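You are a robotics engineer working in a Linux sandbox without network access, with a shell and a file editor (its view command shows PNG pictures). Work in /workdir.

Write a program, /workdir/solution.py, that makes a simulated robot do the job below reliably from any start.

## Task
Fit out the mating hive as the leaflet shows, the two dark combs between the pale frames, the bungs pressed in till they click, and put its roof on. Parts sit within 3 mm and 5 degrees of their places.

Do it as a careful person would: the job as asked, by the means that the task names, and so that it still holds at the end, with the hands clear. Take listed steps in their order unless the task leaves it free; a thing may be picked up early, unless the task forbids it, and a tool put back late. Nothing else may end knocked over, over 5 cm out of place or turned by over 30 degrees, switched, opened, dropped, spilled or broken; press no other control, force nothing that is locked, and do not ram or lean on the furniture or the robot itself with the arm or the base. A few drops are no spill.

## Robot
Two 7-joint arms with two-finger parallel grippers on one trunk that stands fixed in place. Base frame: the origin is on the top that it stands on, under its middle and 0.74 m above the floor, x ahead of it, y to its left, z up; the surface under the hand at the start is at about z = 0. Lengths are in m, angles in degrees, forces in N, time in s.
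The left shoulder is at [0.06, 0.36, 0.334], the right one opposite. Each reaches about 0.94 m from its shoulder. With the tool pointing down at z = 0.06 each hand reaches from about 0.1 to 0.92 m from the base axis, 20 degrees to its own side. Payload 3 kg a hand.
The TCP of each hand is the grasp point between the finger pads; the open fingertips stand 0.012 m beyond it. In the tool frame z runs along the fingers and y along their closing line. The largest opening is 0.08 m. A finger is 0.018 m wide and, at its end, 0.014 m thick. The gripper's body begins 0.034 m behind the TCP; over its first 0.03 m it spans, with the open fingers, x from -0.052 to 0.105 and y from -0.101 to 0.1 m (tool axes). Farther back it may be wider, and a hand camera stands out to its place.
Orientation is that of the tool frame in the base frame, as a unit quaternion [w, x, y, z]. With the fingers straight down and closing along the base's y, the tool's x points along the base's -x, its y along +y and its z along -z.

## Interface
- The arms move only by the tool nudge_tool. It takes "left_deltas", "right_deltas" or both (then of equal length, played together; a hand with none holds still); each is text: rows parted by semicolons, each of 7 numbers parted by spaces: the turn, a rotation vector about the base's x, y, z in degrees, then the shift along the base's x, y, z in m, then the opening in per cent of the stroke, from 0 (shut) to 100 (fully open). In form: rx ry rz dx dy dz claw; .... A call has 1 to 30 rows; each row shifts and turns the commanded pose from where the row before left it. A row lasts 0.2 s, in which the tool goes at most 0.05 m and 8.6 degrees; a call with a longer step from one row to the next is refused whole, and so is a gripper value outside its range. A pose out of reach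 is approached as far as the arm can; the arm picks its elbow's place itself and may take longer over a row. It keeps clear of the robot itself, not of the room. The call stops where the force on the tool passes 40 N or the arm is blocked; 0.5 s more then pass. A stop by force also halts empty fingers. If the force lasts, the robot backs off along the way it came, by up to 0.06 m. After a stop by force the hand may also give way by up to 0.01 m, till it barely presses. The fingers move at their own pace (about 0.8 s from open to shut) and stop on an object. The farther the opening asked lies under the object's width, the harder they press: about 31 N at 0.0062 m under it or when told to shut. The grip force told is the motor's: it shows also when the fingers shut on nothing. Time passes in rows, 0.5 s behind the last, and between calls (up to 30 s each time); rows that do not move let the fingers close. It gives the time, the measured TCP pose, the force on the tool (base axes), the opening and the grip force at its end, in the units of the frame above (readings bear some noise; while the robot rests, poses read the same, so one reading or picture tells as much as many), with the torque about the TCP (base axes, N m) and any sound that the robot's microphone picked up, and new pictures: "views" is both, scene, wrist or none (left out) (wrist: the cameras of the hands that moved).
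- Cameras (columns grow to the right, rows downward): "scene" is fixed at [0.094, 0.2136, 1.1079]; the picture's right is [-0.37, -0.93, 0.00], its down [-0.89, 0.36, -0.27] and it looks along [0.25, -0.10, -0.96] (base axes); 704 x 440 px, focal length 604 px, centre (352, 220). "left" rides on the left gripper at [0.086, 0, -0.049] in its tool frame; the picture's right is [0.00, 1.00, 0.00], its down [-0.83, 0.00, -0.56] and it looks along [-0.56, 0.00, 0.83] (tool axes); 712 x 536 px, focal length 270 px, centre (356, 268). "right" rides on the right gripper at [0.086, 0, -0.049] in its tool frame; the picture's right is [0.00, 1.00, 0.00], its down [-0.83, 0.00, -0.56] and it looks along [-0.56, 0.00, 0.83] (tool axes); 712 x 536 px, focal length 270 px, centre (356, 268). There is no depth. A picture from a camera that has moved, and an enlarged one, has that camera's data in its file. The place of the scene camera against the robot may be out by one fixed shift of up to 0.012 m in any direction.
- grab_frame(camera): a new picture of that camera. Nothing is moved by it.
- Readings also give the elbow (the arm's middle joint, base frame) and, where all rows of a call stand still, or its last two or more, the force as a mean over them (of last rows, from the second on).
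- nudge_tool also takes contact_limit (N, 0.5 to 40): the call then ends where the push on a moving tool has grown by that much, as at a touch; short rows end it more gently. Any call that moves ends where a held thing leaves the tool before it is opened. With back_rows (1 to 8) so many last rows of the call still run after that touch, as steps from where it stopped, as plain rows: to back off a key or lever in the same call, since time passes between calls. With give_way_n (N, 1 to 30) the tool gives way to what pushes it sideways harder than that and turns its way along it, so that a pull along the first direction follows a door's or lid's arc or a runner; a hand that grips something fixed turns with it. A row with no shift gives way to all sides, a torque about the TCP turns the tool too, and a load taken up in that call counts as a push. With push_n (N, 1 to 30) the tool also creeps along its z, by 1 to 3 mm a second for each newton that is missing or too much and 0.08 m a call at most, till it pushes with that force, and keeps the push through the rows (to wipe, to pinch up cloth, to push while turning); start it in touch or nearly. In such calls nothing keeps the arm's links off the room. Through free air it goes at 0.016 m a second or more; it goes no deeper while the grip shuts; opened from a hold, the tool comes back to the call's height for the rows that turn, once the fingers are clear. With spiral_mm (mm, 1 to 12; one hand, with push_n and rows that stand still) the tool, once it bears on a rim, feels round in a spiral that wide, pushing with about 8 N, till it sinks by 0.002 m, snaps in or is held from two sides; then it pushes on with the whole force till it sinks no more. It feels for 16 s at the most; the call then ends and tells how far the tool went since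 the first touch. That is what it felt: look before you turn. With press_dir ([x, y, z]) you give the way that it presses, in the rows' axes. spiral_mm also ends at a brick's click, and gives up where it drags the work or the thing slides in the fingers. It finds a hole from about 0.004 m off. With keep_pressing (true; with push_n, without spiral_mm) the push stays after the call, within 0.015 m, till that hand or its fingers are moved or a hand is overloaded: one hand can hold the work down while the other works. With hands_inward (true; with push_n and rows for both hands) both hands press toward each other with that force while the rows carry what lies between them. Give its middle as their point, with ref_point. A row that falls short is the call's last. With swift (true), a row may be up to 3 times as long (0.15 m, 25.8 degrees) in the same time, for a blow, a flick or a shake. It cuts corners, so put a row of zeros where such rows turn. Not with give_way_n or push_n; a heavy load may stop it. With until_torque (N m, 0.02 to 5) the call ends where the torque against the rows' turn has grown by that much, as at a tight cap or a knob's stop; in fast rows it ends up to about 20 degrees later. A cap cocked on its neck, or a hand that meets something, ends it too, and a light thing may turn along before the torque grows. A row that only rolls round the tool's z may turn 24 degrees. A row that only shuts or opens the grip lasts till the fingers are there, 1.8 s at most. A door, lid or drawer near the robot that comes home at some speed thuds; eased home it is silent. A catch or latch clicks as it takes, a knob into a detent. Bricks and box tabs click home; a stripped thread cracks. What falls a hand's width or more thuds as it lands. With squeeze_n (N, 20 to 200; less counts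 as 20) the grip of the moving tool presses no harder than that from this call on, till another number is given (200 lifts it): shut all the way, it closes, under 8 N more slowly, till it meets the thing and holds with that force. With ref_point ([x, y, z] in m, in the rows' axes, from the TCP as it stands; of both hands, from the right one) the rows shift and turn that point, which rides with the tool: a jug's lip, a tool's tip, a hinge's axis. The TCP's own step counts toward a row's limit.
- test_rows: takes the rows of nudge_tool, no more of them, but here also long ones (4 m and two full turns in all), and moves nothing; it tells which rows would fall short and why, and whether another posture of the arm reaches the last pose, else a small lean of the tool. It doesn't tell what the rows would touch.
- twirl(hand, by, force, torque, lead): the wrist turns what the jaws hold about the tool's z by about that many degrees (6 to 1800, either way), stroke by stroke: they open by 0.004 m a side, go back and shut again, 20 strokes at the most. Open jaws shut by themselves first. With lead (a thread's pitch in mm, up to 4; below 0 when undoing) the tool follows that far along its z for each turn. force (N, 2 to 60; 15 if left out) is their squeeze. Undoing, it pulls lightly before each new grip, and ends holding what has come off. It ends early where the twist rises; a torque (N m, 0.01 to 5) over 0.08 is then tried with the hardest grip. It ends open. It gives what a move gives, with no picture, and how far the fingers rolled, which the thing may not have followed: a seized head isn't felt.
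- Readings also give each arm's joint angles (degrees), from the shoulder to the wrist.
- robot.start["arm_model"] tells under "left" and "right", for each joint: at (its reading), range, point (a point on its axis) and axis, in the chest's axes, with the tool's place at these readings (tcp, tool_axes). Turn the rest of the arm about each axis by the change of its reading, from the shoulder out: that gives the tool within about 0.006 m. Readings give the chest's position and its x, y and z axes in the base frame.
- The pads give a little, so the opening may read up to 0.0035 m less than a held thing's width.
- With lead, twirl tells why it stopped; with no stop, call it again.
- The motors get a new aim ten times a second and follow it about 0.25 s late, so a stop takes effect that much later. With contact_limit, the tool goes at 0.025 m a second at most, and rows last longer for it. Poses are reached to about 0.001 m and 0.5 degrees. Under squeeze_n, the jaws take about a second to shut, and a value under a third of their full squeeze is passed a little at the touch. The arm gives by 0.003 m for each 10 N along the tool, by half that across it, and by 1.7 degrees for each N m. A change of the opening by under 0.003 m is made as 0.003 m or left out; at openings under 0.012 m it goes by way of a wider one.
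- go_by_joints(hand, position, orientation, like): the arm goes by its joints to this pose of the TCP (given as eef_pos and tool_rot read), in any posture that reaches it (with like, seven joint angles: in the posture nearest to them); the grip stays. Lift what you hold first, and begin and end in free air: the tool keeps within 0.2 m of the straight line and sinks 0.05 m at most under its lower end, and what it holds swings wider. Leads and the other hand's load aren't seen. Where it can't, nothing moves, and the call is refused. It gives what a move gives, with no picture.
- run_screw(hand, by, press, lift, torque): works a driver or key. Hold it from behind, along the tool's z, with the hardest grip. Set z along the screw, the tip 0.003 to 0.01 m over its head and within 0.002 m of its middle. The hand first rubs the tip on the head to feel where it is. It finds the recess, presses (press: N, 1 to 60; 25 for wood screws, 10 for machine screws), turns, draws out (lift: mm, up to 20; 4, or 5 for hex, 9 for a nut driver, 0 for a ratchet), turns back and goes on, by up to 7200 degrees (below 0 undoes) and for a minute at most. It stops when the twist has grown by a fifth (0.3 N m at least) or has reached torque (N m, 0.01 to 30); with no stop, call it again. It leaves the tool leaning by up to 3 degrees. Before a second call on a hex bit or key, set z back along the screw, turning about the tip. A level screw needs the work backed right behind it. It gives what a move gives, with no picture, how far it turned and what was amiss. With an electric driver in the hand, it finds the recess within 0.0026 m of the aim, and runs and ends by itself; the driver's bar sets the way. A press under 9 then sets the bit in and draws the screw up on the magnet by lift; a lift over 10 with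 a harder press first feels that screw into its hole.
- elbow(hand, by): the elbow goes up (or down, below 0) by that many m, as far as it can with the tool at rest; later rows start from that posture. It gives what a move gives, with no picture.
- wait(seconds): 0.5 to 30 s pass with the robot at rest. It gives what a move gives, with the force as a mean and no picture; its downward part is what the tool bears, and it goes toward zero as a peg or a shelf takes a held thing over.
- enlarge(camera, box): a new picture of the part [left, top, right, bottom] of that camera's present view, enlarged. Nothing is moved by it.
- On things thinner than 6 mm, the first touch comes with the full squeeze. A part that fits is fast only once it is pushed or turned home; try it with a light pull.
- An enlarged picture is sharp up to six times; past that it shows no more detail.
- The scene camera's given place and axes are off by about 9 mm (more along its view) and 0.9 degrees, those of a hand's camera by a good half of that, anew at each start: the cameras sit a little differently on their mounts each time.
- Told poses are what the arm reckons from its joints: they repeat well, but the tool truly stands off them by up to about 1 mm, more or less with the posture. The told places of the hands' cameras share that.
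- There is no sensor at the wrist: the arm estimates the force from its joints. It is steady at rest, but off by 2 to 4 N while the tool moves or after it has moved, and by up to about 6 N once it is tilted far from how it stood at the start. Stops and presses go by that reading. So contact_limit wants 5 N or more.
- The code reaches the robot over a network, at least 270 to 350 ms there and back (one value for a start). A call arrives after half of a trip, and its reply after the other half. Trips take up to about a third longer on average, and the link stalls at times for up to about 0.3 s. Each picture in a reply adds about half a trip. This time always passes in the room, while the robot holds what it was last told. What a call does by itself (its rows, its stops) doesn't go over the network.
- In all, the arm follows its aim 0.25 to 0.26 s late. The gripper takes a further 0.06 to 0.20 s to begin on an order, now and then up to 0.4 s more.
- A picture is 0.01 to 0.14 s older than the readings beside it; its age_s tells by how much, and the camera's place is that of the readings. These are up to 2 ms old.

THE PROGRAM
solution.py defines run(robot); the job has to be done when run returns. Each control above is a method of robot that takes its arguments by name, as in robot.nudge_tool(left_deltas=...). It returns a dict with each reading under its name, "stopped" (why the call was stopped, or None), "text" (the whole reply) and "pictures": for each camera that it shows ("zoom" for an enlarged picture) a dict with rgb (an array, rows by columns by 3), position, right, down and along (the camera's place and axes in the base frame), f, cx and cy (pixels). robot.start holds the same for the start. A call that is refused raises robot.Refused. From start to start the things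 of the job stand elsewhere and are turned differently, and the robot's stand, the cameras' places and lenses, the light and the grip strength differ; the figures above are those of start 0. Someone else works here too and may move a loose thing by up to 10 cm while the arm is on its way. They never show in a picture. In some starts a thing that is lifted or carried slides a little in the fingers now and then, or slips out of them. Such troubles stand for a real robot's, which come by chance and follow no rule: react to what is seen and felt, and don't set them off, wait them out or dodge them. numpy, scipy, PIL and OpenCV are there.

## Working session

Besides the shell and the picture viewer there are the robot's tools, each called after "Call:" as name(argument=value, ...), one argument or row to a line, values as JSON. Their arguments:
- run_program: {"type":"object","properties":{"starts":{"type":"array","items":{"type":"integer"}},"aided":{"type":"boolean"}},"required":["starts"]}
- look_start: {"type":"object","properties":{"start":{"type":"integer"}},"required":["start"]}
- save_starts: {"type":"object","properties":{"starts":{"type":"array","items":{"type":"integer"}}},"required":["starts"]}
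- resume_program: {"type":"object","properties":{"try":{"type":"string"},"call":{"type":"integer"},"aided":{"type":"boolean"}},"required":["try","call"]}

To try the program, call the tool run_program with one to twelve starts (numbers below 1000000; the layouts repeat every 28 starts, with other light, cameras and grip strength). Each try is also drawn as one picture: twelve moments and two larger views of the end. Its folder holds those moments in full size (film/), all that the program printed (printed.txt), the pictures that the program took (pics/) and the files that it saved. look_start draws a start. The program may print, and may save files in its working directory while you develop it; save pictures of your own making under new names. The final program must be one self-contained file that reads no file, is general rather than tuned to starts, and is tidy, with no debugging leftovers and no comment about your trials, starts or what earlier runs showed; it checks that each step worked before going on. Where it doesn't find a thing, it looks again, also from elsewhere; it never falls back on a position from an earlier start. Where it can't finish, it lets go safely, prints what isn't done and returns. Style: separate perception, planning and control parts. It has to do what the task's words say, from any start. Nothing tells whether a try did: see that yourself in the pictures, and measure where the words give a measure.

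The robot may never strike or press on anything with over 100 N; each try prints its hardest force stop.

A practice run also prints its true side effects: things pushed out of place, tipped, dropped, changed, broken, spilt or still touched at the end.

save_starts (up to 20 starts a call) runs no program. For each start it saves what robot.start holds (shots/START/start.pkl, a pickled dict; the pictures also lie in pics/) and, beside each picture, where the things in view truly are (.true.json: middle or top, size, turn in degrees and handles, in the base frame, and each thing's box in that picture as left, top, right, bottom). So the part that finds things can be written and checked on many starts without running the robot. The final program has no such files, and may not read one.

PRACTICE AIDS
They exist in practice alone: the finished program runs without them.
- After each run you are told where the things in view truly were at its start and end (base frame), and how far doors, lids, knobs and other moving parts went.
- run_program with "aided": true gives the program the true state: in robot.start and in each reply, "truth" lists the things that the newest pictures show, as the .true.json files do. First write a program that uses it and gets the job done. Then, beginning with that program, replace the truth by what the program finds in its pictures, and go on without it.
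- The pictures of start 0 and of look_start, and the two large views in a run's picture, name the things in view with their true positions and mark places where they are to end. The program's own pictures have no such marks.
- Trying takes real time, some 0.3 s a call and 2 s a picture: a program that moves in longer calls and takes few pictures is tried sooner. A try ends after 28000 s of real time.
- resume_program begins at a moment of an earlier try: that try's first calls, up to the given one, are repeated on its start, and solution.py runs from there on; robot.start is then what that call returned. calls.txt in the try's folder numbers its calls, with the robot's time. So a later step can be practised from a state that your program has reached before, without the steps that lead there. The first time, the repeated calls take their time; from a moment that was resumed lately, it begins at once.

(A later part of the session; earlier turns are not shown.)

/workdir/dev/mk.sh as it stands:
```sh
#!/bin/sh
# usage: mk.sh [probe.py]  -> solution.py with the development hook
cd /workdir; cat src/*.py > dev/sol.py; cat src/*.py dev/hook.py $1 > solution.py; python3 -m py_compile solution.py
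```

```bash
cd /workdir; sh dev/mk.sh; cp -r src src_033
```

```text
(no output)
```

Call:
run_program(
  starts=[206,207,208,209,210,211,212,213,214,215],
)

```text
start 206: the program ran to its end; ended at 703 s after 353 calls; force stops 0; side effects: none; picture: runs/033_start206/film.png
truly, at the start (base frame, m): foundation frame middle [0.446, 0.168, 0.058], turned -74.0 degrees; comb frame middle [0.468, 0.091, 0.058], turned -74.0 degrees; comb frame middle [0.478, 0.052, 0.058], turned -74.0 degrees; foundation frame middle [0.457, 0.129, 0.058], turned -74.0 degrees; queen excluder middle [0.489, 0.014, 0.064], turned -74.0 degrees; entrance gate middle [0.194, -0.01, 0.004], turned 167.0 degrees; syrup feeder middle [0.421, -0.251, 0.053], turned 172.0 degrees; crown board middle [0.243, -0.543, 0.013], turned -79.0 degrees; hive roof middle [0.469, -0.534, 0.032], turned -87.0 degrees; cork bung middle [0.346, 0.021, 0.012], turned -90.0 degrees; cork bung middle [0.275, 0.028, 0.012], turned -74.0 degrees; leaflet middle [0.684, -0.25, 0.133], turned -90.0 degrees; frame rack middle [0.473, 0.071, 0.014], turned -74.0 degrees; mating hive middle [0.258, -0.25, 0.069], turned -90.0 degrees
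truly, at the end (base frame, m): entrance gate middle [0.181, -0.25, 0.062], turned -90.0 degrees; crown board middle [0.276, -0.251, 0.138], turned 90.0 degrees; hive roof middle [0.275, -0.25, 0.153], turned 90.0 degrees; cork bung middle [0.275, -0.176, 0.138], turned -99.0 degrees; cork bung middle [0.276, -0.326, 0.138], turned -23.0 degrees
The hive is fitted out.

start 207: the program ran to its end; ended at 694 s after 349 calls; force stops 0; side effects: none; picture: runs/033_start207/film.png
truly, at the start (base frame, m): foundation frame middle [0.487, 0.52, 0.058], turned -78.0 degrees; comb frame middle [0.504, 0.442, 0.058], turned -78.0 degrees; comb frame middle [0.512, 0.403, 0.058], turned -78.0 degrees; foundation frame middle [0.496, 0.481, 0.058], turned -78.0 degrees; queen excluder middle [0.521, 0.364, 0.064], turned -78.0 degrees; entrance gate middle [0.27, 0.493, 0.004], turned -145.0 degrees; syrup feeder middle [0.273, 0.316, 0.053], turned -91.0 degrees; crown board middle [0.174, -0.146, 0.013], turned 171.0 degrees; hive roof middle [0.524, 0.012, 0.032], turned -90.0 degrees; cork bung middle [0.366, 0.417, 0.012], turned -87.0 degrees; cork bung middle [0.371, 0.51, 0.012], turned 122.0 degrees; leaflet middle [0.737, 0.132, 0.133], turned -90.0 degrees; mating hive middle [0.308, 0.1, 0.069], turned -90.0 degrees; frame rack middle [0.508, 0.422, 0.014], turned -78.0 degrees
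truly, at the end (base frame, m): foundation frame middle [0.325, 0.191, 0.074], turned -90.0 degrees; entrance gate middle [0.231, 0.099, 0.062], turned -90.0 degrees; crown board middle [0.327, 0.098, 0.138], turned 90.0 degrees; hive roof middle [0.326, 0.098, 0.153], turned -90.0 degrees; cork bung middle [0.327, 0.173, 0.138], turned -131.0 degrees; cork bung middle [0.327, 0.023, 0.138], turned 53.0 degrees; frame rack middle [0.508, 0.422, 0.014], turned -78.0 degrees
The hive is fitted out.

start 208: the program ran to its end; ended at 765 s after 381 calls; force stops 0; side effects: none; picture: runs/033_start208/film.png
truly, at the start (base frame, m): foundation frame middle [0.48, 0.159, 0.058], turned -93.0 degrees; comb frame middle [0.475, 0.079, 0.058], turned -93.0 degrees; comb frame middle [0.473, 0.039, 0.058], turned -93.0 degrees; foundation frame middle [0.477, 0.119, 0.058], turned -93.0 degrees; queen excluder middle [0.471, -0.001, 0.064], turned -93.0 degrees; entrance gate middle [0.533, -0.235, 0.004], turned -163.0 degrees; syrup feeder middle [0.215, -0.038, 0.053], turned -71.0 degrees; crown board middle [0.228, -0.552, 0.013], turned -69.0 degrees; hive roof middle [0.49, -0.538, 0.032], turned -83.0 degrees; cork bung middle [0.355, 0.066, 0.012], turned -94.0 degrees; cork bung middle [0.33, -0.015, 0.012], turned -71.0 degrees; frame rack middle [0.474, 0.059, 0.014], turned -93.0 degrees; leaflet middle [0.723, -0.292, 0.133], turned -87.0 degrees; mating hive middle [0.308, -0.25, 0.069], turned -90.0 degrees
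truly, at the end (base frame, m): foundation frame middle [0.326, -0.16, 0.074], turned 90.0 degrees; entrance gate middle [0.231, -0.252, 0.062], turned -90.0 degrees; crown board middle [0.326, -0.252, 0.138], turned 90.0 degrees; hive roof middle [0.326, -0.252, 0.153], turned 90.0 degrees; cork bung middle [0.326, -0.177, 0.138], turned -157.0 degrees; cork bung middle [0.326, -0.327, 0.138], turned 125.0 degrees
roof: the roof slipped out of the right hand
roof: the roof slipped out of the right hand
The hive is fitted out.

start 209: the program ran to its end; ended at 700 s after 345 calls; force stops 0; side effects: none; picture: runs/033_start209/film.png
truly, at the start (base frame, m): foundation frame middle [0.531, 0.294, 0.058], turned -90.0 degrees; comb frame middle [0.531, 0.214, 0.058], turned -90.0 degrees; comb frame middle [0.531, 0.174, 0.058], turned -90.0 degrees; foundation frame middle [0.531, 0.254, 0.058], turned -90.0 degrees; queen excluder middle [0.53, 0.134, 0.064], turned -90.0 degrees; entrance gate middle [0.303, 0.358, 0.004], turned 126.0 degrees; syrup feeder middle [0.512, -0.051, 0.053], turned 79.0 degrees; crown board middle [0.275, -0.451, 0.013], turned -128.0 degrees; hive roof middle [0.521, -0.371, 0.032], turned -88.0 degrees; cork bung middle [0.316, 0.108, 0.012], turned -87.0 degrees; cork bung middle [0.274, 0.174, 0.012], turned -105.0 degrees; leaflet middle [0.734, -0.1, 0.133], turned -90.0 degrees; mating hive middle [0.308, -0.1, 0.069], turned -90.0 degrees; frame rack middle [0.531, 0.194, 0.014], turned -90.0 degrees
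truly, at the end (base frame, m): foundation frame middle [0.327, -0.115, 0.074], turned 90.0 degrees; comb frame middle [0.327, -0.043, 0.074], turned 90.0 degrees; comb frame middle [0.327, -0.079, 0.074], turned 90.0 degrees; foundation frame middle [0.327, -0.007, 0.074], turned 90.0 degrees; queen excluder middle [0.326, -0.141, 0.068], turned 90.0 degrees; entrance gate middle [0.232, -0.099, 0.062], turned -90.0 degrees; syrup feeder middle [0.327, -0.178, 0.065], turned 90.0 degrees; crown board middle [0.328, -0.098, 0.138], turned 90.0 degrees; hive roof middle [0.326, -0.099, 0.153], turned -90.0 degrees; cork bung middle [0.327, -0.023, 0.138], turned -155.0 degrees; cork bung middle [0.328, -0.173, 0.138], turned 166.0 degrees
The hive is fitted out.

start 210: the program ran to its end; ended at 799 s after 390 calls; force stops 1, the hardest at 40 N; side effects: none; picture: runs/033_start210/film.png
truly, at the start (base frame, m): foundation frame middle [0.478, 0.343, 0.058], turned -91.0 degrees; comb frame middle [0.476, 0.263, 0.058], turned -91.0 degrees; comb frame middle [0.475, 0.223, 0.058], turned -91.0 degrees; foundation frame middle [0.477, 0.303, 0.058], turned -91.0 degrees; queen excluder middle [0.475, 0.183, 0.064], turned -91.0 degrees; entrance gate middle [0.158, 0.175, 0.004], turned -45.0 degrees; syrup feeder middle [0.45, 0.041, 0.053], turned 100.0 degrees; crown board middle [0.24, -0.385, 0.013], turned -92.0 degrees; hive roof middle [0.445, -0.343, 0.032], turned -86.0 degrees; cork bung middle [0.345, 0.191, 0.012], turned -115.0 degrees; cork bung middle [0.299, 0.34, 0.012], turned 42.0 degrees; leaflet middle [0.676, -0.033, 0.133], turned -88.0 degrees; frame rack middle [0.476, 0.243, 0.014], turned -91.0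 degrees; mating hive middle [0.258, -0.05, 0.069], turned -90.0 degrees
truly, at the end (base frame, m): foundation frame middle [0.275, -0.067, 0.074], turned 90.0 degrees; comb frame middle [0.276, 0.005, 0.074], turned 90.0 degrees; comb frame middle [0.275, -0.031, 0.074], turned -90.0 degrees; foundation frame middle [0.274, 0.042, 0.074], turned 90.0 degrees; queen excluder middle [0.276, -0.093, 0.068], turned 90.0 degrees; entrance gate middle [0.18, -0.051, 0.062], turned -90.0 degrees; syrup feeder middle [0.275, -0.129, 0.065], turned -90.0 degrees; crown board middle [0.275, -0.051, 0.138], turned 90.0 degrees; hive roof middle [0.275, -0.051, 0.153], turned 90.0 degrees; cork bung middle [0.275, 0.024, 0.138], turned -84.0 degrees; cork bung middle [0.275, -0.126, 0.138], turned -112.0 degrees; frame rack middle [0.476, 0.243, 0.014], turned -91.0 degrees
first bung: the first bung is not where it was
The hive is fitted out.

start 211: the program ran to its end; ended at 740 s after 353 calls; force stops 0; side effects: none; picture: runs/033_start211/film.png
truly, at the start (base frame, m): foundation frame middle [0.467, 0.177, 0.058], turned -95.0 degrees; comb frame middle [0.461, 0.097, 0.058], turned -95.0 degrees; comb frame middle [0.457, 0.058, 0.058], turned -95.0 degrees; foundation frame middle [0.464, 0.137, 0.058], turned -95.0 degrees; queen excluder middle [0.454, 0.018, 0.064], turned -95.0 degrees; entrance gate middle [0.461, -0.201, 0.004], turned -86.0 degrees; syrup feeder middle [0.195, -0.002, 0.053], turned -167.0 degrees; crown board middle [0.18, -0.562, 0.013], turned 140.0 degrees; hive roof middle [0.468, -0.574, 0.032], turned -85.0 degrees; cork bung middle [0.291, 0.058, 0.012], turned 143.0 degrees; cork bung middle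 [0.299, 0.168, 0.012], turned -118.0 degrees; leaflet middle [0.684, -0.25, 0.133], turned -90.0 degrees; frame rack middle [0.459, 0.078, 0.014], turned -95.0 degrees; mating hive middle [0.258, -0.25, 0.069], turned -90.0 degrees
truly, at the end (base frame, m): foundation frame middle [0.277, -0.16, 0.074], turned 90.0 degrees; entrance gate middle [0.181, -0.251, 0.062], turned -90.0 degrees; crown board middle [0.276, -0.252, 0.138], turned -90.0 degrees; hive roof middle [0.275, -0.251, 0.153], turned 90.0 degrees; cork bung middle [0.276, -0.327, 0.138], turned -150.0 degrees
first bung: the first bung is not where it was
first bung: the first bung is not where it was
The hive is fitted out.

start 212: the program ran to its end; ended at 736 s after 377 calls; force stops 1, the hardest at 44 N; side effects: none; picture: runs/033_start212/film.png
truly, at the start (base frame, m): foundation frame middle [0.547, 0.427, 0.058], turned -110.0 degrees; comb frame middle [0.52, 0.352, 0.058], turned -110.0 degrees; comb frame middle [0.506, 0.315, 0.058], turned -110.0 degrees; foundation frame middle [0.533, 0.39, 0.058], turned -110.0 degrees; queen excluder middle [0.493, 0.277, 0.064], turned -110.0 degrees; entrance gate middle [0.469, -0.018, 0.012], turned -13.0 degrees; syrup feeder middle [0.548, -0.038, 0.053], turned 170.0 degrees; crown board middle [0.269, -0.227, 0.013], turned 0.0 degrees; hive roof middle [0.511, -0.348, 0.032], turned -90.0 degrees; cork bung middle [0.373, 0.231, 0.012], turned -69.0 degrees; cork bung middle [0.264, 0.353, 0.012], turned -93.0 degrees; leaflet middle [0.734, 0.0, 0.133], turned -90.0 degrees; frame rack middle [0.513, 0.333, 0.014], turned -110.0 degrees; mating hive middle [0.308, 0.0, 0.069], turned -90.0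 degrees
truly, at the end (base frame, m): foundation frame middle [0.326, 0.091, 0.074], turned -90.0 degrees; comb frame middle [0.327, 0.055, 0.074], turned -90.0 degrees; entrance gate middle [0.231, -0.001, 0.062], turned -90.0 degrees; syrup feeder middle [0.327, -0.08, 0.065], turned 90.0 degrees; crown board middle [0.327, 0.0, 0.138], turned 90.0 degrees; hive roof middle [0.327, -0.001, 0.153], turned -90.0 degrees; frame rack middle [0.513, 0.333, 0.014], turned -110.0 degrees
The hive is fitted out.

start 213: the program ran to its end; ended at 761 s after 380 calls; force stops 0; side effects: none; picture: runs/033_start213/film.png
truly, at the start (base frame, m): foundation frame middle [0.479, 0.496, 0.058], turned -94.0 degrees; comb frame middle [0.474, 0.416, 0.058], turned -94.0 degrees; comb frame middle [0.471, 0.376, 0.058], turned -94.0 degrees; foundation frame middle [0.476, 0.456, 0.058], turned -94.0 degrees; queen excluder middle [0.468, 0.336, 0.064], turned -94.0 degrees; entrance gate middle [0.66, 0.376, 0.004], turned 76.0 degrees; syrup feeder middle [0.486, 0.09, 0.053], turned -12.0 degrees; crown board middle [0.178, -0.175, 0.013], turned 87.0 degrees; hive roof middle [0.512, -0.2, 0.032], turned -90.0 degrees; cork bung middle [0.345, 0.368, 0.012], turned -69.0 degrees; cork bung middle [0.318, 0.484, 0.012], turned -139.0 degrees; leaflet middle [0.724, 0.074, 0.133], turned -88.0 degrees; mating hive middle [0.307, 0.1, 0.069], turned -90.0 degrees; frame rack middle [0.472, 0.396, 0.014], turned -94.0 degrees
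truly, at the end (base frame, m): entrance gate middle [0.231, 0.099, 0.062], turned -90.0 degrees; crown board middle [0.326, 0.099, 0.138], turned -90.0 degrees; hive roof middle [0.326, 0.099, 0.153], turned -90.0 degrees; cork bung middle [0.326, 0.024, 0.138], turned -92.0 degrees; cork bung middle [0.326, 0.174, 0.138], turned -156.0 degrees; frame rack middle [0.472, 0.396, 0.014], turned -94.0 degrees
crown board: the crown board can't be made out in the left hand
crown board: the crown board can't be made out in the left hand
The hive is fitted out.

start 214: the program ran to its end; ended at 882 s after 442 calls; force stops 0; side effects: none; picture: runs/033_start214/film.png
truly, at the start (base frame, m): foundation frame middle [0.514, 0.485, 0.058], turned -93.0 degrees; comb frame middle [0.509, 0.405, 0.058], turned -93.0 degrees; comb frame middle [0.507, 0.365, 0.058], turned -93.0 degrees; foundation frame middle [0.511, 0.445, 0.058], turned -93.0 degrees; queen excluder middle [0.505, 0.325, 0.064], turned -93.0 degrees; entrance gate middle [0.282, 0.295, 0.004], turned -100.0 degrees; syrup feeder middle [0.491, 0.155, 0.053], turned 94.0 degrees; crown board middle [0.242, -0.163, 0.013], turned 168.0 degrees; hive roof middle [0.519, -0.178, 0.032], turned -91.0 degrees; cork bung middle [0.362, 0.412, 0.012], turned 63.0 degrees; cork bung middle [0.26, 0.51, 0.012], turned -51.0 degrees; leaflet middle [0.731, 0.079, 0.133], turned -90.0 degrees; mating hive middle [0.307, 0.1, 0.069], turned -90.0 degrees; frame rack middle [0.508, 0.385, 0.014], turned -93.0 degrees
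truly, at the end (base frame, m): entrance gate middle [0.231, 0.1, 0.062], turned -90.0 degrees; hive roof middle [0.326, 0.1, 0.153], turned -90.0 degrees
second bung: the second bung doesn't sit right
second bung: the crown board isn't seen where it was
second bung: the crown board isn't seen where it was
second bung: the crown board isn't seen where it was
second bung: the crown board isn't seen where it was
second bung: the second bung can't be made out in the right hand
roof: the leaflet is not where it was
The hive is fitted out.

start 215: the program ran to its end; ended at 747 s after 365 calls; force stops 0; side effects: none; picture: runs/033_start215/film.png
truly, at the start (base frame, m): foundation frame middle [0.512, 0.438, 0.058], turned -89.0 degrees; comb frame middle [0.513, 0.358, 0.058], turned -89.0 degrees; comb frame middle [0.513, 0.318, 0.058], turned -89.0 degrees; foundation frame middle [0.512, 0.398, 0.058], turned -89.0 degrees; queen excluder middle [0.514, 0.278, 0.064], turned -89.0 degrees; entrance gate middle [0.48, 0.008, 0.004], turned 90.0 degrees; syrup feeder middle [0.189, 0.21, 0.053], turned -66.0 degrees; crown board middle [0.229, -0.326, 0.013], turned -74.0 degrees; hive roof middle [0.501, -0.318, 0.032], turned -78.0 degrees; cork bung middle [0.255, 0.31, 0.012], turned -78.0 degrees; cork bung middle [0.354, 0.354, 0.012], turned 121.0 degrees; leaflet middle [0.734, 0.0, 0.133], turned -90.0 degrees; frame rack middle [0.513, 0.338, 0.014], turned -89.0 degrees; mating hive middle [0.308, 0.0, 0.069], turned -90.0 degrees
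truly, at the end (base frame, m): foundation frame middle [0.326, 0.092, 0.074], turned 90.0 degrees; entrance gate middle [0.231, 0.0, 0.062], turned -90.0 degrees; crown board middle [0.326, 0.0, 0.138], turned -90.0 degrees; hive roof middle [0.325, 0.0, 0.153], turned -90.0 degrees; cork bung middle [0.326, -0.075, 0.138], turned 61.0 degrees; frame rack middle [0.513, 0.338, 0.014], turned -89.0 degrees
The hive is fitted out.
```

```bash
cd /workdir; awk '/==== second bung/,0' runs/033_start214/log.txt | cut -c1-200 | head -150
```

```text
==== second bung (after call 313)
PLAN fit second bung left cost 3.8 tilt 30  (0, 0, 15) w34  2.5s
STEP take
#314 t=629.8 nudge l n=1  p=[326.   24.8 270.3] F=[-1.3  0.5  1.5] M=[-0.15 -0.19 -0.06] w=49.6  
#315 t=633.1 go_by l n=1  p=[259.6 510.4 270.2] F=[0.3 1.  0.4] M=[ 0.02 -0.11  0.03] w=49.6  
#316 t=633.1 grab_frame left
    fit BUNG s=3 sup=0.84 n=45 d=[-0.97 -0.32 -0.1 ] r=[ 0.   -0.01  0.  ] -> [259.2 510.2   0.2] [ 0.   -0.    0.51]
#317 t=636.5 nudge l n=7  p=[259.1 510.5  69.1] F=[-1.   1.2  0.1] M=[-0.16 -0.2   0.09] w=49.6  
#318 t=636.5 grab_frame left
    fit BUNG s=3 sup=0.93 n=57 d=[ 0.94  0.66 -0.51] r=[-0.   -0.01 -0.05] -> [260.2 510.8  -0.3] [-0.   -0.01  0.46]
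#319 t=640.5 nudge l n=12 {'contact_limit': 6.0} p=[261.2 510.7  25. ] F=[-1.5  1.5  1. ] M=[-0.12 -0.28  0.19] w=49.6  
#320 t=642.4 nudge l n=1  p=[261.1 510.7  24.9] F=[-1.5  1.4  1.1] M=[-0.09 -0.3   0.11] w=31.6  
#321 t=644.2 nudge l n=4  p=[260.5 510.6  54.7] F=[-0.9  2.2  0.6] M=[-0.24 -0.19  0.04] w=31.6  
#322 t=645.2 nudge l n=1  p=[260.3 510.6  69. ] F=[0.1 1.3 0.8] M=[-0.12 -0.04  0.02] w=31.6  
#323 t=647.6 nudge l n=7  p=[260.7 510.9 270. ] F=[-0.9  1.3 -0.2] M=[-0.11 -0.16  0.05] w=31.6  
STEP insert
#324 t=650.6 go_by l n=1  p=[325.1 175.5 270.1] F=[-0.3  2.4  1.1] M=[-0.25 -0.12 -0.02] w=31.6  
#325 t=650.6 grab_frame left
    fit BUNG s=2 sup=0.97 n=33 d=[ 0.08 -0.6   0.33] r=[-0.13 -0.14  0.01] -> [324.1 175.5 245.4] [ -0.25  -0.35 -29.84]
    fit CROWN s=1.5 sup=0.94 n=185 d=[ 0.91 -0.35  1.9 ] r=[-0.05 -0.01 -0.05] -> [325.9  99.9 127. ] [-0.05 -0.01 -0.05]
#326 t=652.4 nudge l n=1  p=[326.9 174.2 271.7] F=[-0.1  1.6  0.8] M=[-0.21 -0.06  0.13] w=31.6  
#327 t=654.7 nudge l n=7  p=[326.6 174.5 175.1] F=[-1.   0.9  1.5] M=[-0.18 -0.31  0.11] w=31.6  
#328 t=654.7 grab_frame left
    fit BUNG s=2 sup=0.99 n=32 d=[-0.04  0.4   0.23] r=[ 0.28 -0.25 -0.01] -> [325.6 175.1 150.7] [  0.44   0.05 -30.39]
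    fit CROWN s=1.5 sup=0.83 n=116 d=[ 1.13 -0.07  1.9 ] r=[ 0.02 -0.06 -0.07] -> [326.1 100.2 127. ] [ 0.02 -0.06 -0.08]
#329 t=658.6 nudge l n=12 {'contact_limit': 8.0} p=[327.7 175.  153.8] F=[-1.3  0.   1.3] M=[ 0.06 -0.35  0.09] w=31.6  
#330 t=660.1 nudge l n=2 {'contact_limit': 8.0} p=[328.1 174.9 152. ] F=[-1.2 -0.1  2.4] M=[ 0.15 -0.16  0.03] w=31.6 stopped in row 2 (left hand): TOUCH 
STEP press_home
#331 t=662.4 nudge l n=10 {'contact_limit': 24.0} p=[328.3 174.6 151.9] F=[-1.7  0.3  3.5] M=[ 0.01 -0.11  0.06] w=31.6 stopped in row 7 (left hand): TOUCH 
#332 t=665.0 nudge l n=12 {'contact_limit': 36.0} p=[327.8 174.6 150.8] F=[-0.7 -0.2  2.7] M=[ 0.   -0.21  0.06] w=31.6 stopped in row 9 (left hand): TOUCH ['heard: snap']
#333 t=666.3 nudge l n=1  p=[327.7 174.6 150.8] F=[-0.4  0.3  1.4] M=[ 0.01 -0.17  0.05] w=36.7  
#334 t=667.8 nudge l n=3  p=[327.7 174.6 172.9] F=[-0.2  0.7  0. ] M=[-0.12 -0.11 -0.01] w=36.7  
#335 t=669.5 nudge l n=4  p=[327.1 175.5 269.9] F=[-0.5  1.5  0. ] M=[-0.19 -0.16 -0.01] w=36.7  
#336 t=670.9 nudge l n=1  p=[327.2 175.4 269.6] F=[-0.4  1.5  0.1] M=[-0.15 -0.19 -0.03] w=79.6  
STEP sits_right
#337 t=670.9 grab_frame left
    fit CROWN s=1.5 sup=0.94 n=143 d=[ 1.5  -0.6   2.39] r=[-0.02  0.01  0.06] -> [326.5  99.7 127.5] [-0.02  0.01  0.06]
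    fit BUNG s=1.5 sup=0.79 n=57 d=[1.6  1.38 0.23] r=[-0.01 -0.04  0.01] -> [329.  175.4 126.6] [  0.01  -0.4  -29.87]
    fit BUNG s=1.5 sup=0.77 n=57 d=[1.78 1.82 0.28] r=[-0.   -0.04  0.01] -> [328.8 175.4 126.8] [ -0.03  -0.05 -29.93]
    fit BUNG s=4 sup=0.79 n=57 d=[ 1.81  1.43 -0.09] r=[-0.33 -0.27  0.04] -> [329.2 175.3 126.3] [ -0.31  -0.62 -29.84]
    fit BUNG s=4 sup=0.73 n=57 d=[1.99 1.92 0.07] r=[-0.29 -0.15  0.03] -> [329.1 175.4 126.6] [ -0.32  -0.16 -29.91]
    fit BUNG s=8 sup=0.96 n=39 d=[ 0.68  0.57 -6.58] r=[-0.76 -0.7   0.64] -> [327.8 175.1 119.8] [ -0.75  -1.06 -29.24]
    fit BUNG s=8 sup=0.98 n=38 d=[ 0.89  1.05 -7.62] r=[-0.77  0.15 -0.33] -> [327.7 175.2 118.9] [ -0.8    0.14 -30.27]
#338 t=673.2 go_by l n=1  p=[320.1 174.9 326.4] F=[-0.5  1.3 -0.1] M=[-0.09 -0.14  0.06] w=79.6  
STEP sits_right
#339 t=673.2 grab_frame left
    fit CROWN s=1.5 sup=0.97 n=131 d=[ 1.56 -0.78  1.48] r=[-0.04  0.01  0.07] -> [326.5  99.5 126.6] [-0.04  0.01  0.07]
    fit BUNG s=1.5 sup=0.97 n=35 d=[-0.22  0.27 -0.08] r=[-0.01 -0.   -0.  ] -> [327.6 175.5 118.8] [ -0.81   0.14 -30.27]
    fit BUNG s=1.5 sup=0.97 n=57 d=[-1.08  1.17 -0.11] r=[-0.1  -0.1  -0.02] -> [326.1 176.1 125.4] [ -0.14  -0.11 -29.95]
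PRINT second bung: the second bung doesn't sit right
LIES second bung #339 mid [328. 176. 130.] up [-0.   -0.01  1.  ]
PLAN fit second bung right cost 1.4 tilt -0  (0, 0, 15) w34  2.2s
STEP take
#340 t=677.6 nudge r n=1  p=[ 379.9 -360.2  414.1] F=[-0.7  0.4 -2.4] M=[-0.03 -0.16 -0.03] w=50.0  
#341 t=680.5 go_by l n=1  p=[380.  554.5 414.6] F=[0.1 1.3 0. ] M=[-0.03 -0.16 -0.07] w=79.6  
#342 t=683.5 go_by r n=1  p=[328.3 176.5 269.4] F=[ 1.4  1.9 -0.4] M=[-0.17  0.13 -0.13] w=50.0  
#343 t=683.5 grab_frame right
    fit BUNG s=3 sup=0.96 n=35 d=[-2.67  0.66  2.27] r=[0.06 0.01 0.06] -> [325.7 177.5 121. ] [ -0.75   0.15 -30.22]
    fit BUNG s=3 sup=0.43 n=83 d=[-2.33 -1.05 -1.98] r=[ 0.05  0.04 -0.02] -> [324.4 179.8 146. ] [179.3    0.11 -30.2 ]
#344 t=686.1 nudge r n=3  p=[326.3 177.9 192.1] F=[ 2.   1.7 -1.8] M=[-0.02  0.12 -0.06] w=50.0  
#345 t=686.1 grab_frame right
    fit BUNG s=3 sup=1.00 n=57 d=[ 1.23 -1.46  4.88] r=[0.43 0.16 0.14] -> [326.  175.6 125.9] [ -0.32   0.31 -30.08]
    fit BUNG s=3 sup=0.61 n=104 d=[ 0.07  0.12 -5.64] r=[ 0.4  -0.21 -0.14] -> [326.2 175.5 154.6] [-179.92    0.52  -29.94]
#346 t=689.9 nudge r n=11 {'contact_limit': 6.0} p=[326.6 175.5 150.6] F=[ 1.   1.1 -1.3] M=[-0.16 -0.09  0.02] w=50.0  
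#347 t=691.4 nudge r n=1  p=[326.3 175.3 150.6] F=[-0.2  0.6 -1.6] M=[-0.19 -0.04 -0.01] w=31.5  
#348 t=693.1 nudge r n=4  p=[327.2 176.6 180.8] F=[-1.2  2.  -2.3] M=[-0.03 -0.26 -0.24] w=31.5  
#349 t=694.1 nudge r n=1  p=[327.  176.6 188.8] F=[-0.7  1.6 -2.4] M=[-0.16 -0.24 -0.14] w=31.5  
#350 t=695.5 nudge r n=3  p=[327.1 176.3 270.2] F=[ 0.8  1.9 -2.3] M=[ 0.01  0.02 -0.24] w=31.5  
STEP insert
#351 t=696.6 go_by r n=1  p=[324.7 175.  269.9] F=[ 0.1  1.5 -1.9] M=[-0.15  0.14 -0.07] w=31.5  ['LIKE [ 65.  12.  -1. 113.   1.  55. -57.] GOT [ 60.  12.   4. 113.  -1.  55. -56.]']
#352 t=696.6 grab_frame right
    fit BUNG s=2 sup=0.59 n=54 d=[0.94 0.08 0.76] r=[ 0.61  0.55 -0.01] -> [325.3 174.8 246. ] [  0.86   0.29 -30.09]
    fit BUNG s=8 sup=0.63 n=54 d=[ 1.24 -0.01  0.9 ] r=[ 0.71  0.49 -0.01] -> [325.5 174.6 246.1] [  0.96   0.22 -30.09]
    fit BUNG s=14 sup=0.60 n=54 d=[1.1  0.19 0.79] r=[0.95 0.58 0.01] -> [325.5 174.8 246. ] [  1.2    0.31 -30.06]
    fit CROWN s=1.5 sup=0.03 n=164 d=[-0.05 -0.04  0.  ] r=[-0.  0.  0.] -> [324.9 100.3 125.1] [-0.  0. -0.]
    fit CROWN s=6 sup=0.04 n=127 d=[-2.41 -0.6   0.  ] r=[-0.    0.    0.38] -> [322.5  99.7 125.1] [-0.    0.    0.38]
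    fit CROWN s=12 sup=0.04 n=111 d=[-4.5   3.94  0.01] r=[-0.   -0.   -0.07] -> [320.5 104.2 125.1] [-0.   -0.   -0.07]
  best HIVE sup=0.00 col=0.00 n=0 [0. 0. 0.] [0. 0. 0.] 0.0s
  best RACK sup=0.00 col=0.00 n=0 [0. 0. 0.] [0. 0. 0.] 1.1s
  changes ['hive', 'rack']
PRINT second bung: the crown board isn't seen where it was
STEP look_round
#353 t=701.9 go_by r n=1  p=[ 379.9 -360.3  413.7] F=[-1.1  1.8 -4.2] M=[-0.31 -0.11 -0.06] w=31.5  
#354 t=704.6 go_by l n=1  p=[493.5 386.8 383.8] F=[-0.6  0.   0. ] M=[-0.01 -0.05  0.09] w=79.6  
#355 t=704.6 grab_frame left
#356 t=707.7 go_by l n=1  p=[432.7 381.3 354.5] F=[-1.4  1.3  0.2] M=[-0.03 -0.08  0.09] w=79.6  
#357 t=707.7 grab_frame left
#358 t=711.2 go_by l n=1  p=[501.1 436.3 289.3] F=[-0.7 -0.3  1.8] M=[ 0.02 -0.11 -0.03] w=79.6  
#359 t=711.2 grab_frame left
#360 t=716.6 go_by l n=1  p=[507.8 336.5 289. ] F=[-0.5  2.2  0.1] M=[-0.19 -0.06  0.03] w=79.6  
#361 t=716.6 grab_frame left
  best RACK sup=0.98 col=0.81 n=1607 [508.5 386.3  -0.3] [ 0.14 -0.03 -3.04] 1.0s
PLAN fit second bung right cost 0.4 tilt 0 FROM HAND (0, 0, 15) w34  0.1s
STEP insert
#362 t=722.1 go_by l n=1  p=[380.1 554.2 414.1] F=[-0.7  0.6  0. ] M=[-0.05 -0.23 -0.03] w=79.6  
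#363 t=725.2 go_by r n=1  p=[325.6 176.5 270.1] F=[ 0.4  1.2 -2.8] M=[ 0.01 -0.01 -0.11] w=31.5  
#364 t=725.2 grab_frame right
    fit BUNG s=2 sup=0.89 n=50 d=[-0.06  0.17 -0.16] r=[ 1.42  2.32 -0.02] -> [325.5 175.8 246. ] [  1.27   2.27 -90.08]
    fit CROWN s=1.5 sup=0.10 n=141 d=[-1.45 -0.04 -0.43] r=[ 0.01  0.01 -0.08] -> [323.5 100.3 124.7] [ 0.01  0.01 -0.08]
    fit CROWN s=6 sup=0.11 n=139 d=[-1.66  1.21 -0.02] r=[ 0.   0.  -0.2] -> [323.3 101.5 125.1] [ 0.   0.  -0.2]
    fit CROWN s=12 sup=0.12 n=117 d=[-1.86  1.13 -0.  ] r=[ 0.   -0.   -0.06] -> [323.1 101.4 125.1] [ 0.   -0.   -0.06]
PRINT second bung: the crown board isn't seen where it was
PLAN fit second bung right cost 0.5 tilt 3 FROM HAND (0, 0, 15) w34  0.1s
STEP insert
#365 t=728.3 go_by r n=1  p=[324.8 177.3 269.8] F=[ 1.1  0.5 -2.4] M=[ 0.19  0.03 -0.2 ] w=31.5  
#366 t=728.3 grab_frame right
    fit BUNG s=2 sup=0.87 n=48 d=[-0.21  0.39  0.18] r=[ 0.74  1.08 -0.  ] -> [325.4 175.9 246. ] [  0.92   1.08 -60.32]
    fit CROWN s=1.5 sup=0.05 n=154 d=[-0.01  0.03  0.  ] r=[ 0. -0. -0.] -> [324.9 100.3 125.1] [ 0. -0. -0.]
    fit CROWN s=6 sup=0.07 n=154 d=[-0.07 -2.3  -0.04] r=[-0.    0.   -0.07] -> [324.9  98.  125.1] [-0.    0.   -0.08]
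    fit CROWN s=12 sup=0.08 n=111 d=[1.04 4.59 0.03] r=[0.   0.   0.01] -> [326.  104.9 125.2] [0.   0.   0.01]
PRINT second bung: the crown board isn't seen where it was
PLAN fit second bung right cost 0.5 tilt 4 FROM HAND (0, 0, 15) w34  0.1s
STEP insert
#367 t=732.0 go_by r n=1  p=[326.7 176.9 269.3] F=[-1.5  0.5 -3.1] M=[-0.15 -0.44 -0.01] w=31.5  
#368 t=732.0 grab_frame right
    fit BUNG s=2 sup=0.86 n=48 d=[-0.74  0.05  0.46] r=[ 0.46  0.91 -0.02] -> [325.6 176.1 246. ] [   0.37    0.69 -119.92]
    fit CROWN s=1.5 sup=0.25 n=137 d=[-1.5   1.65 -1.11] r=[ 0.05  0.02 -0.09] -> [323.4 101.9 124. ] [ 0.05  0.02 -0.09]
    fit CROWN s=6 sup=0.23 n=144 d=[-2.62  2.57 -0.1 ] r=[ 0.01  0.   -0.08] -> [322.3 102.9 125. ] [ 0.01  0.   -0.08]
    fit CROWN s=12 sup=0.22 n=191 d=[-2.53 22.51  0.59] r=[-0.    0.   -0.43] -> [322.4 122.8 125.7] [-0.    0.   -0.43]
  best LEAFLET sup=0.89 col=0.44 n=65 [806.  127.    1.1] [-0.01 33.02 -1.2 ] 0.2s
  changes ['leaflet']
PRINT second bung: the crown board isn't seen where it was
STEP put_back
STEP set_down
#369 t=736.7 go_by r n=1  p=[324.9 177.6 270.2] F=[ 0.4  0.9 -3.9] M=[ 0.12 -0.07 -0.11] w=31.5  
#370 t=736.7 grab_frame right
    fit BUNG s=2 sup=0.70 n=49 d=[ 0.36 -0.31 -0.3 ] r=[ 0.23  0.41 -0.01] -> [325.8 175.8 246.6] [ -0.07   0.87 -30.36]
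    fit BUNG s=8 sup=0.72 n=47 d=[ 0.32 -0.3  -0.32] r=[ 0.36  0.59 -0.02] -> [325.8 175.8 246.6] [  0.06   1.06 -30.37]
    fit BUNG s=14 sup=0.71 n=48 d=[ 0.39 -0.35 -0.27] r=[ 0.48  0.44 -0.07] -> [325.8 175.7 246.6] [  0.19   0.91 -30.42]
#371 t=738.5 nudge r n=1  p=[324.9 177.7 269.9] F=[ 0.5  1.  -3.3] M=[ 0.12 -0.08 -0.05] w=31.5  
#372 t=744.0 nudge r n=12 {'contact_limit': 6.0} p=[325.5 178.1 161.6] F=[-0.3  1.3 -1.3] M=[-0.1  -0.2  -0.03] w=31.5 stopped in row 12 (right hand): TOUCH 
#373 t=745.5 nudge r n=1  p=[325.3 176.9 161.5] F=[ 0.   1.9 -1. ] M=[-0.28 -0.08  0.05] w=50.5  
#374 t=747.2 nudge r n=4  p=[324.8 177.2 191.4] F=[-1.5  1.4 -2.2] M=[-0.2  -0.37 -0.04] w=50.5  
#375 t=748.7 nudge r n=3  p=[324.7 177.5 269.9] F=[-0.4  2.3  0.3] M=[-0.25 -0.23 -0.22] w=50.5  
#376 t=748.7 grab_frame right
    fit BUNG s=3 sup=0.98 n=57 d=[-0.07 -0.6  -2.34] r=[0.04 0.07 0.02] -> [326.2 175.7 135.7] [ -0.04   0.39 -29.92]
    fit BUNG s=3 sup=0.61 n=108 d=[-0.88 -0.89 -2.45] r=[-0.04 -0.06 -0.05] -> [326.1 176.8 161.1] [179.93   0.45 -29.87]
LIES second bung #376 mid [326. 176. 147.] up [-0.01 -0.    1.  ]
PLAN fit second bung right cost 1.0 tilt 0  (0, 0, 15) w34  2.7s
STEP take
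#377 t=753.2 nudge r n=1  p=[324.6 177.6 269.4] F=[-0.2  2.3  0.4] M=[-0.23 -0.2  -0.19] w=50.5  
#378 t=756.4 go_by r n=1  p=[326.9 175.4 277. ] F=[ 0.8  0.1 -1.4] M=[-0.14 -0.01 -0.1 ] w=50.5  
#379 t=756.4 grab_frame right
    fit BUNG s=3 sup=0.88 n=57 d=[-0.8  -0.95 -1.05] r=[-0.11 -0.08 -0.  ] -> [325.1 175.3 134.6] [ -0.15   0.31 -29.92]
    fit BUNG s=3 sup=0.56 n=108 d=[-1.15  1.24 -1.37] r=[-0.15  0.24 -0.07] -> [323.6 174.8 159. ] [179.7    0.07 -29.86]
#380 t=759.0 nudge r n=3  p=[325.1 175.4 201.1] F=[ 0.5  0.  -0.7] M=[-0.04  0.    0.07] w=50.5  
#381 t=759.0 grab_frame right
    fit BUNG s=3 sup=0.95 n=58 d=[ 0.31 -0.26  1.19] r=[0.25 0.3  0.1 ] -> [325.2 174.9 135.8] [  0.1    0.61 -29.83]
    fit BUNG s=3 sup=0.58 n=103 d=[-0.11  0.25 -5.28] r=[ 0.02 -0.24  0.11] -> [325.2 174.5 164.1] [-179.88    0.85  -29.93]
#382 t=763.0 nudge r n=12 {'contact_limit': 6.0} p=[325.6 174.3 156.7] F=[-0.1 -0.4 -1.7] M=[-0.04 -0.2  -0.04] w=50.5  
```

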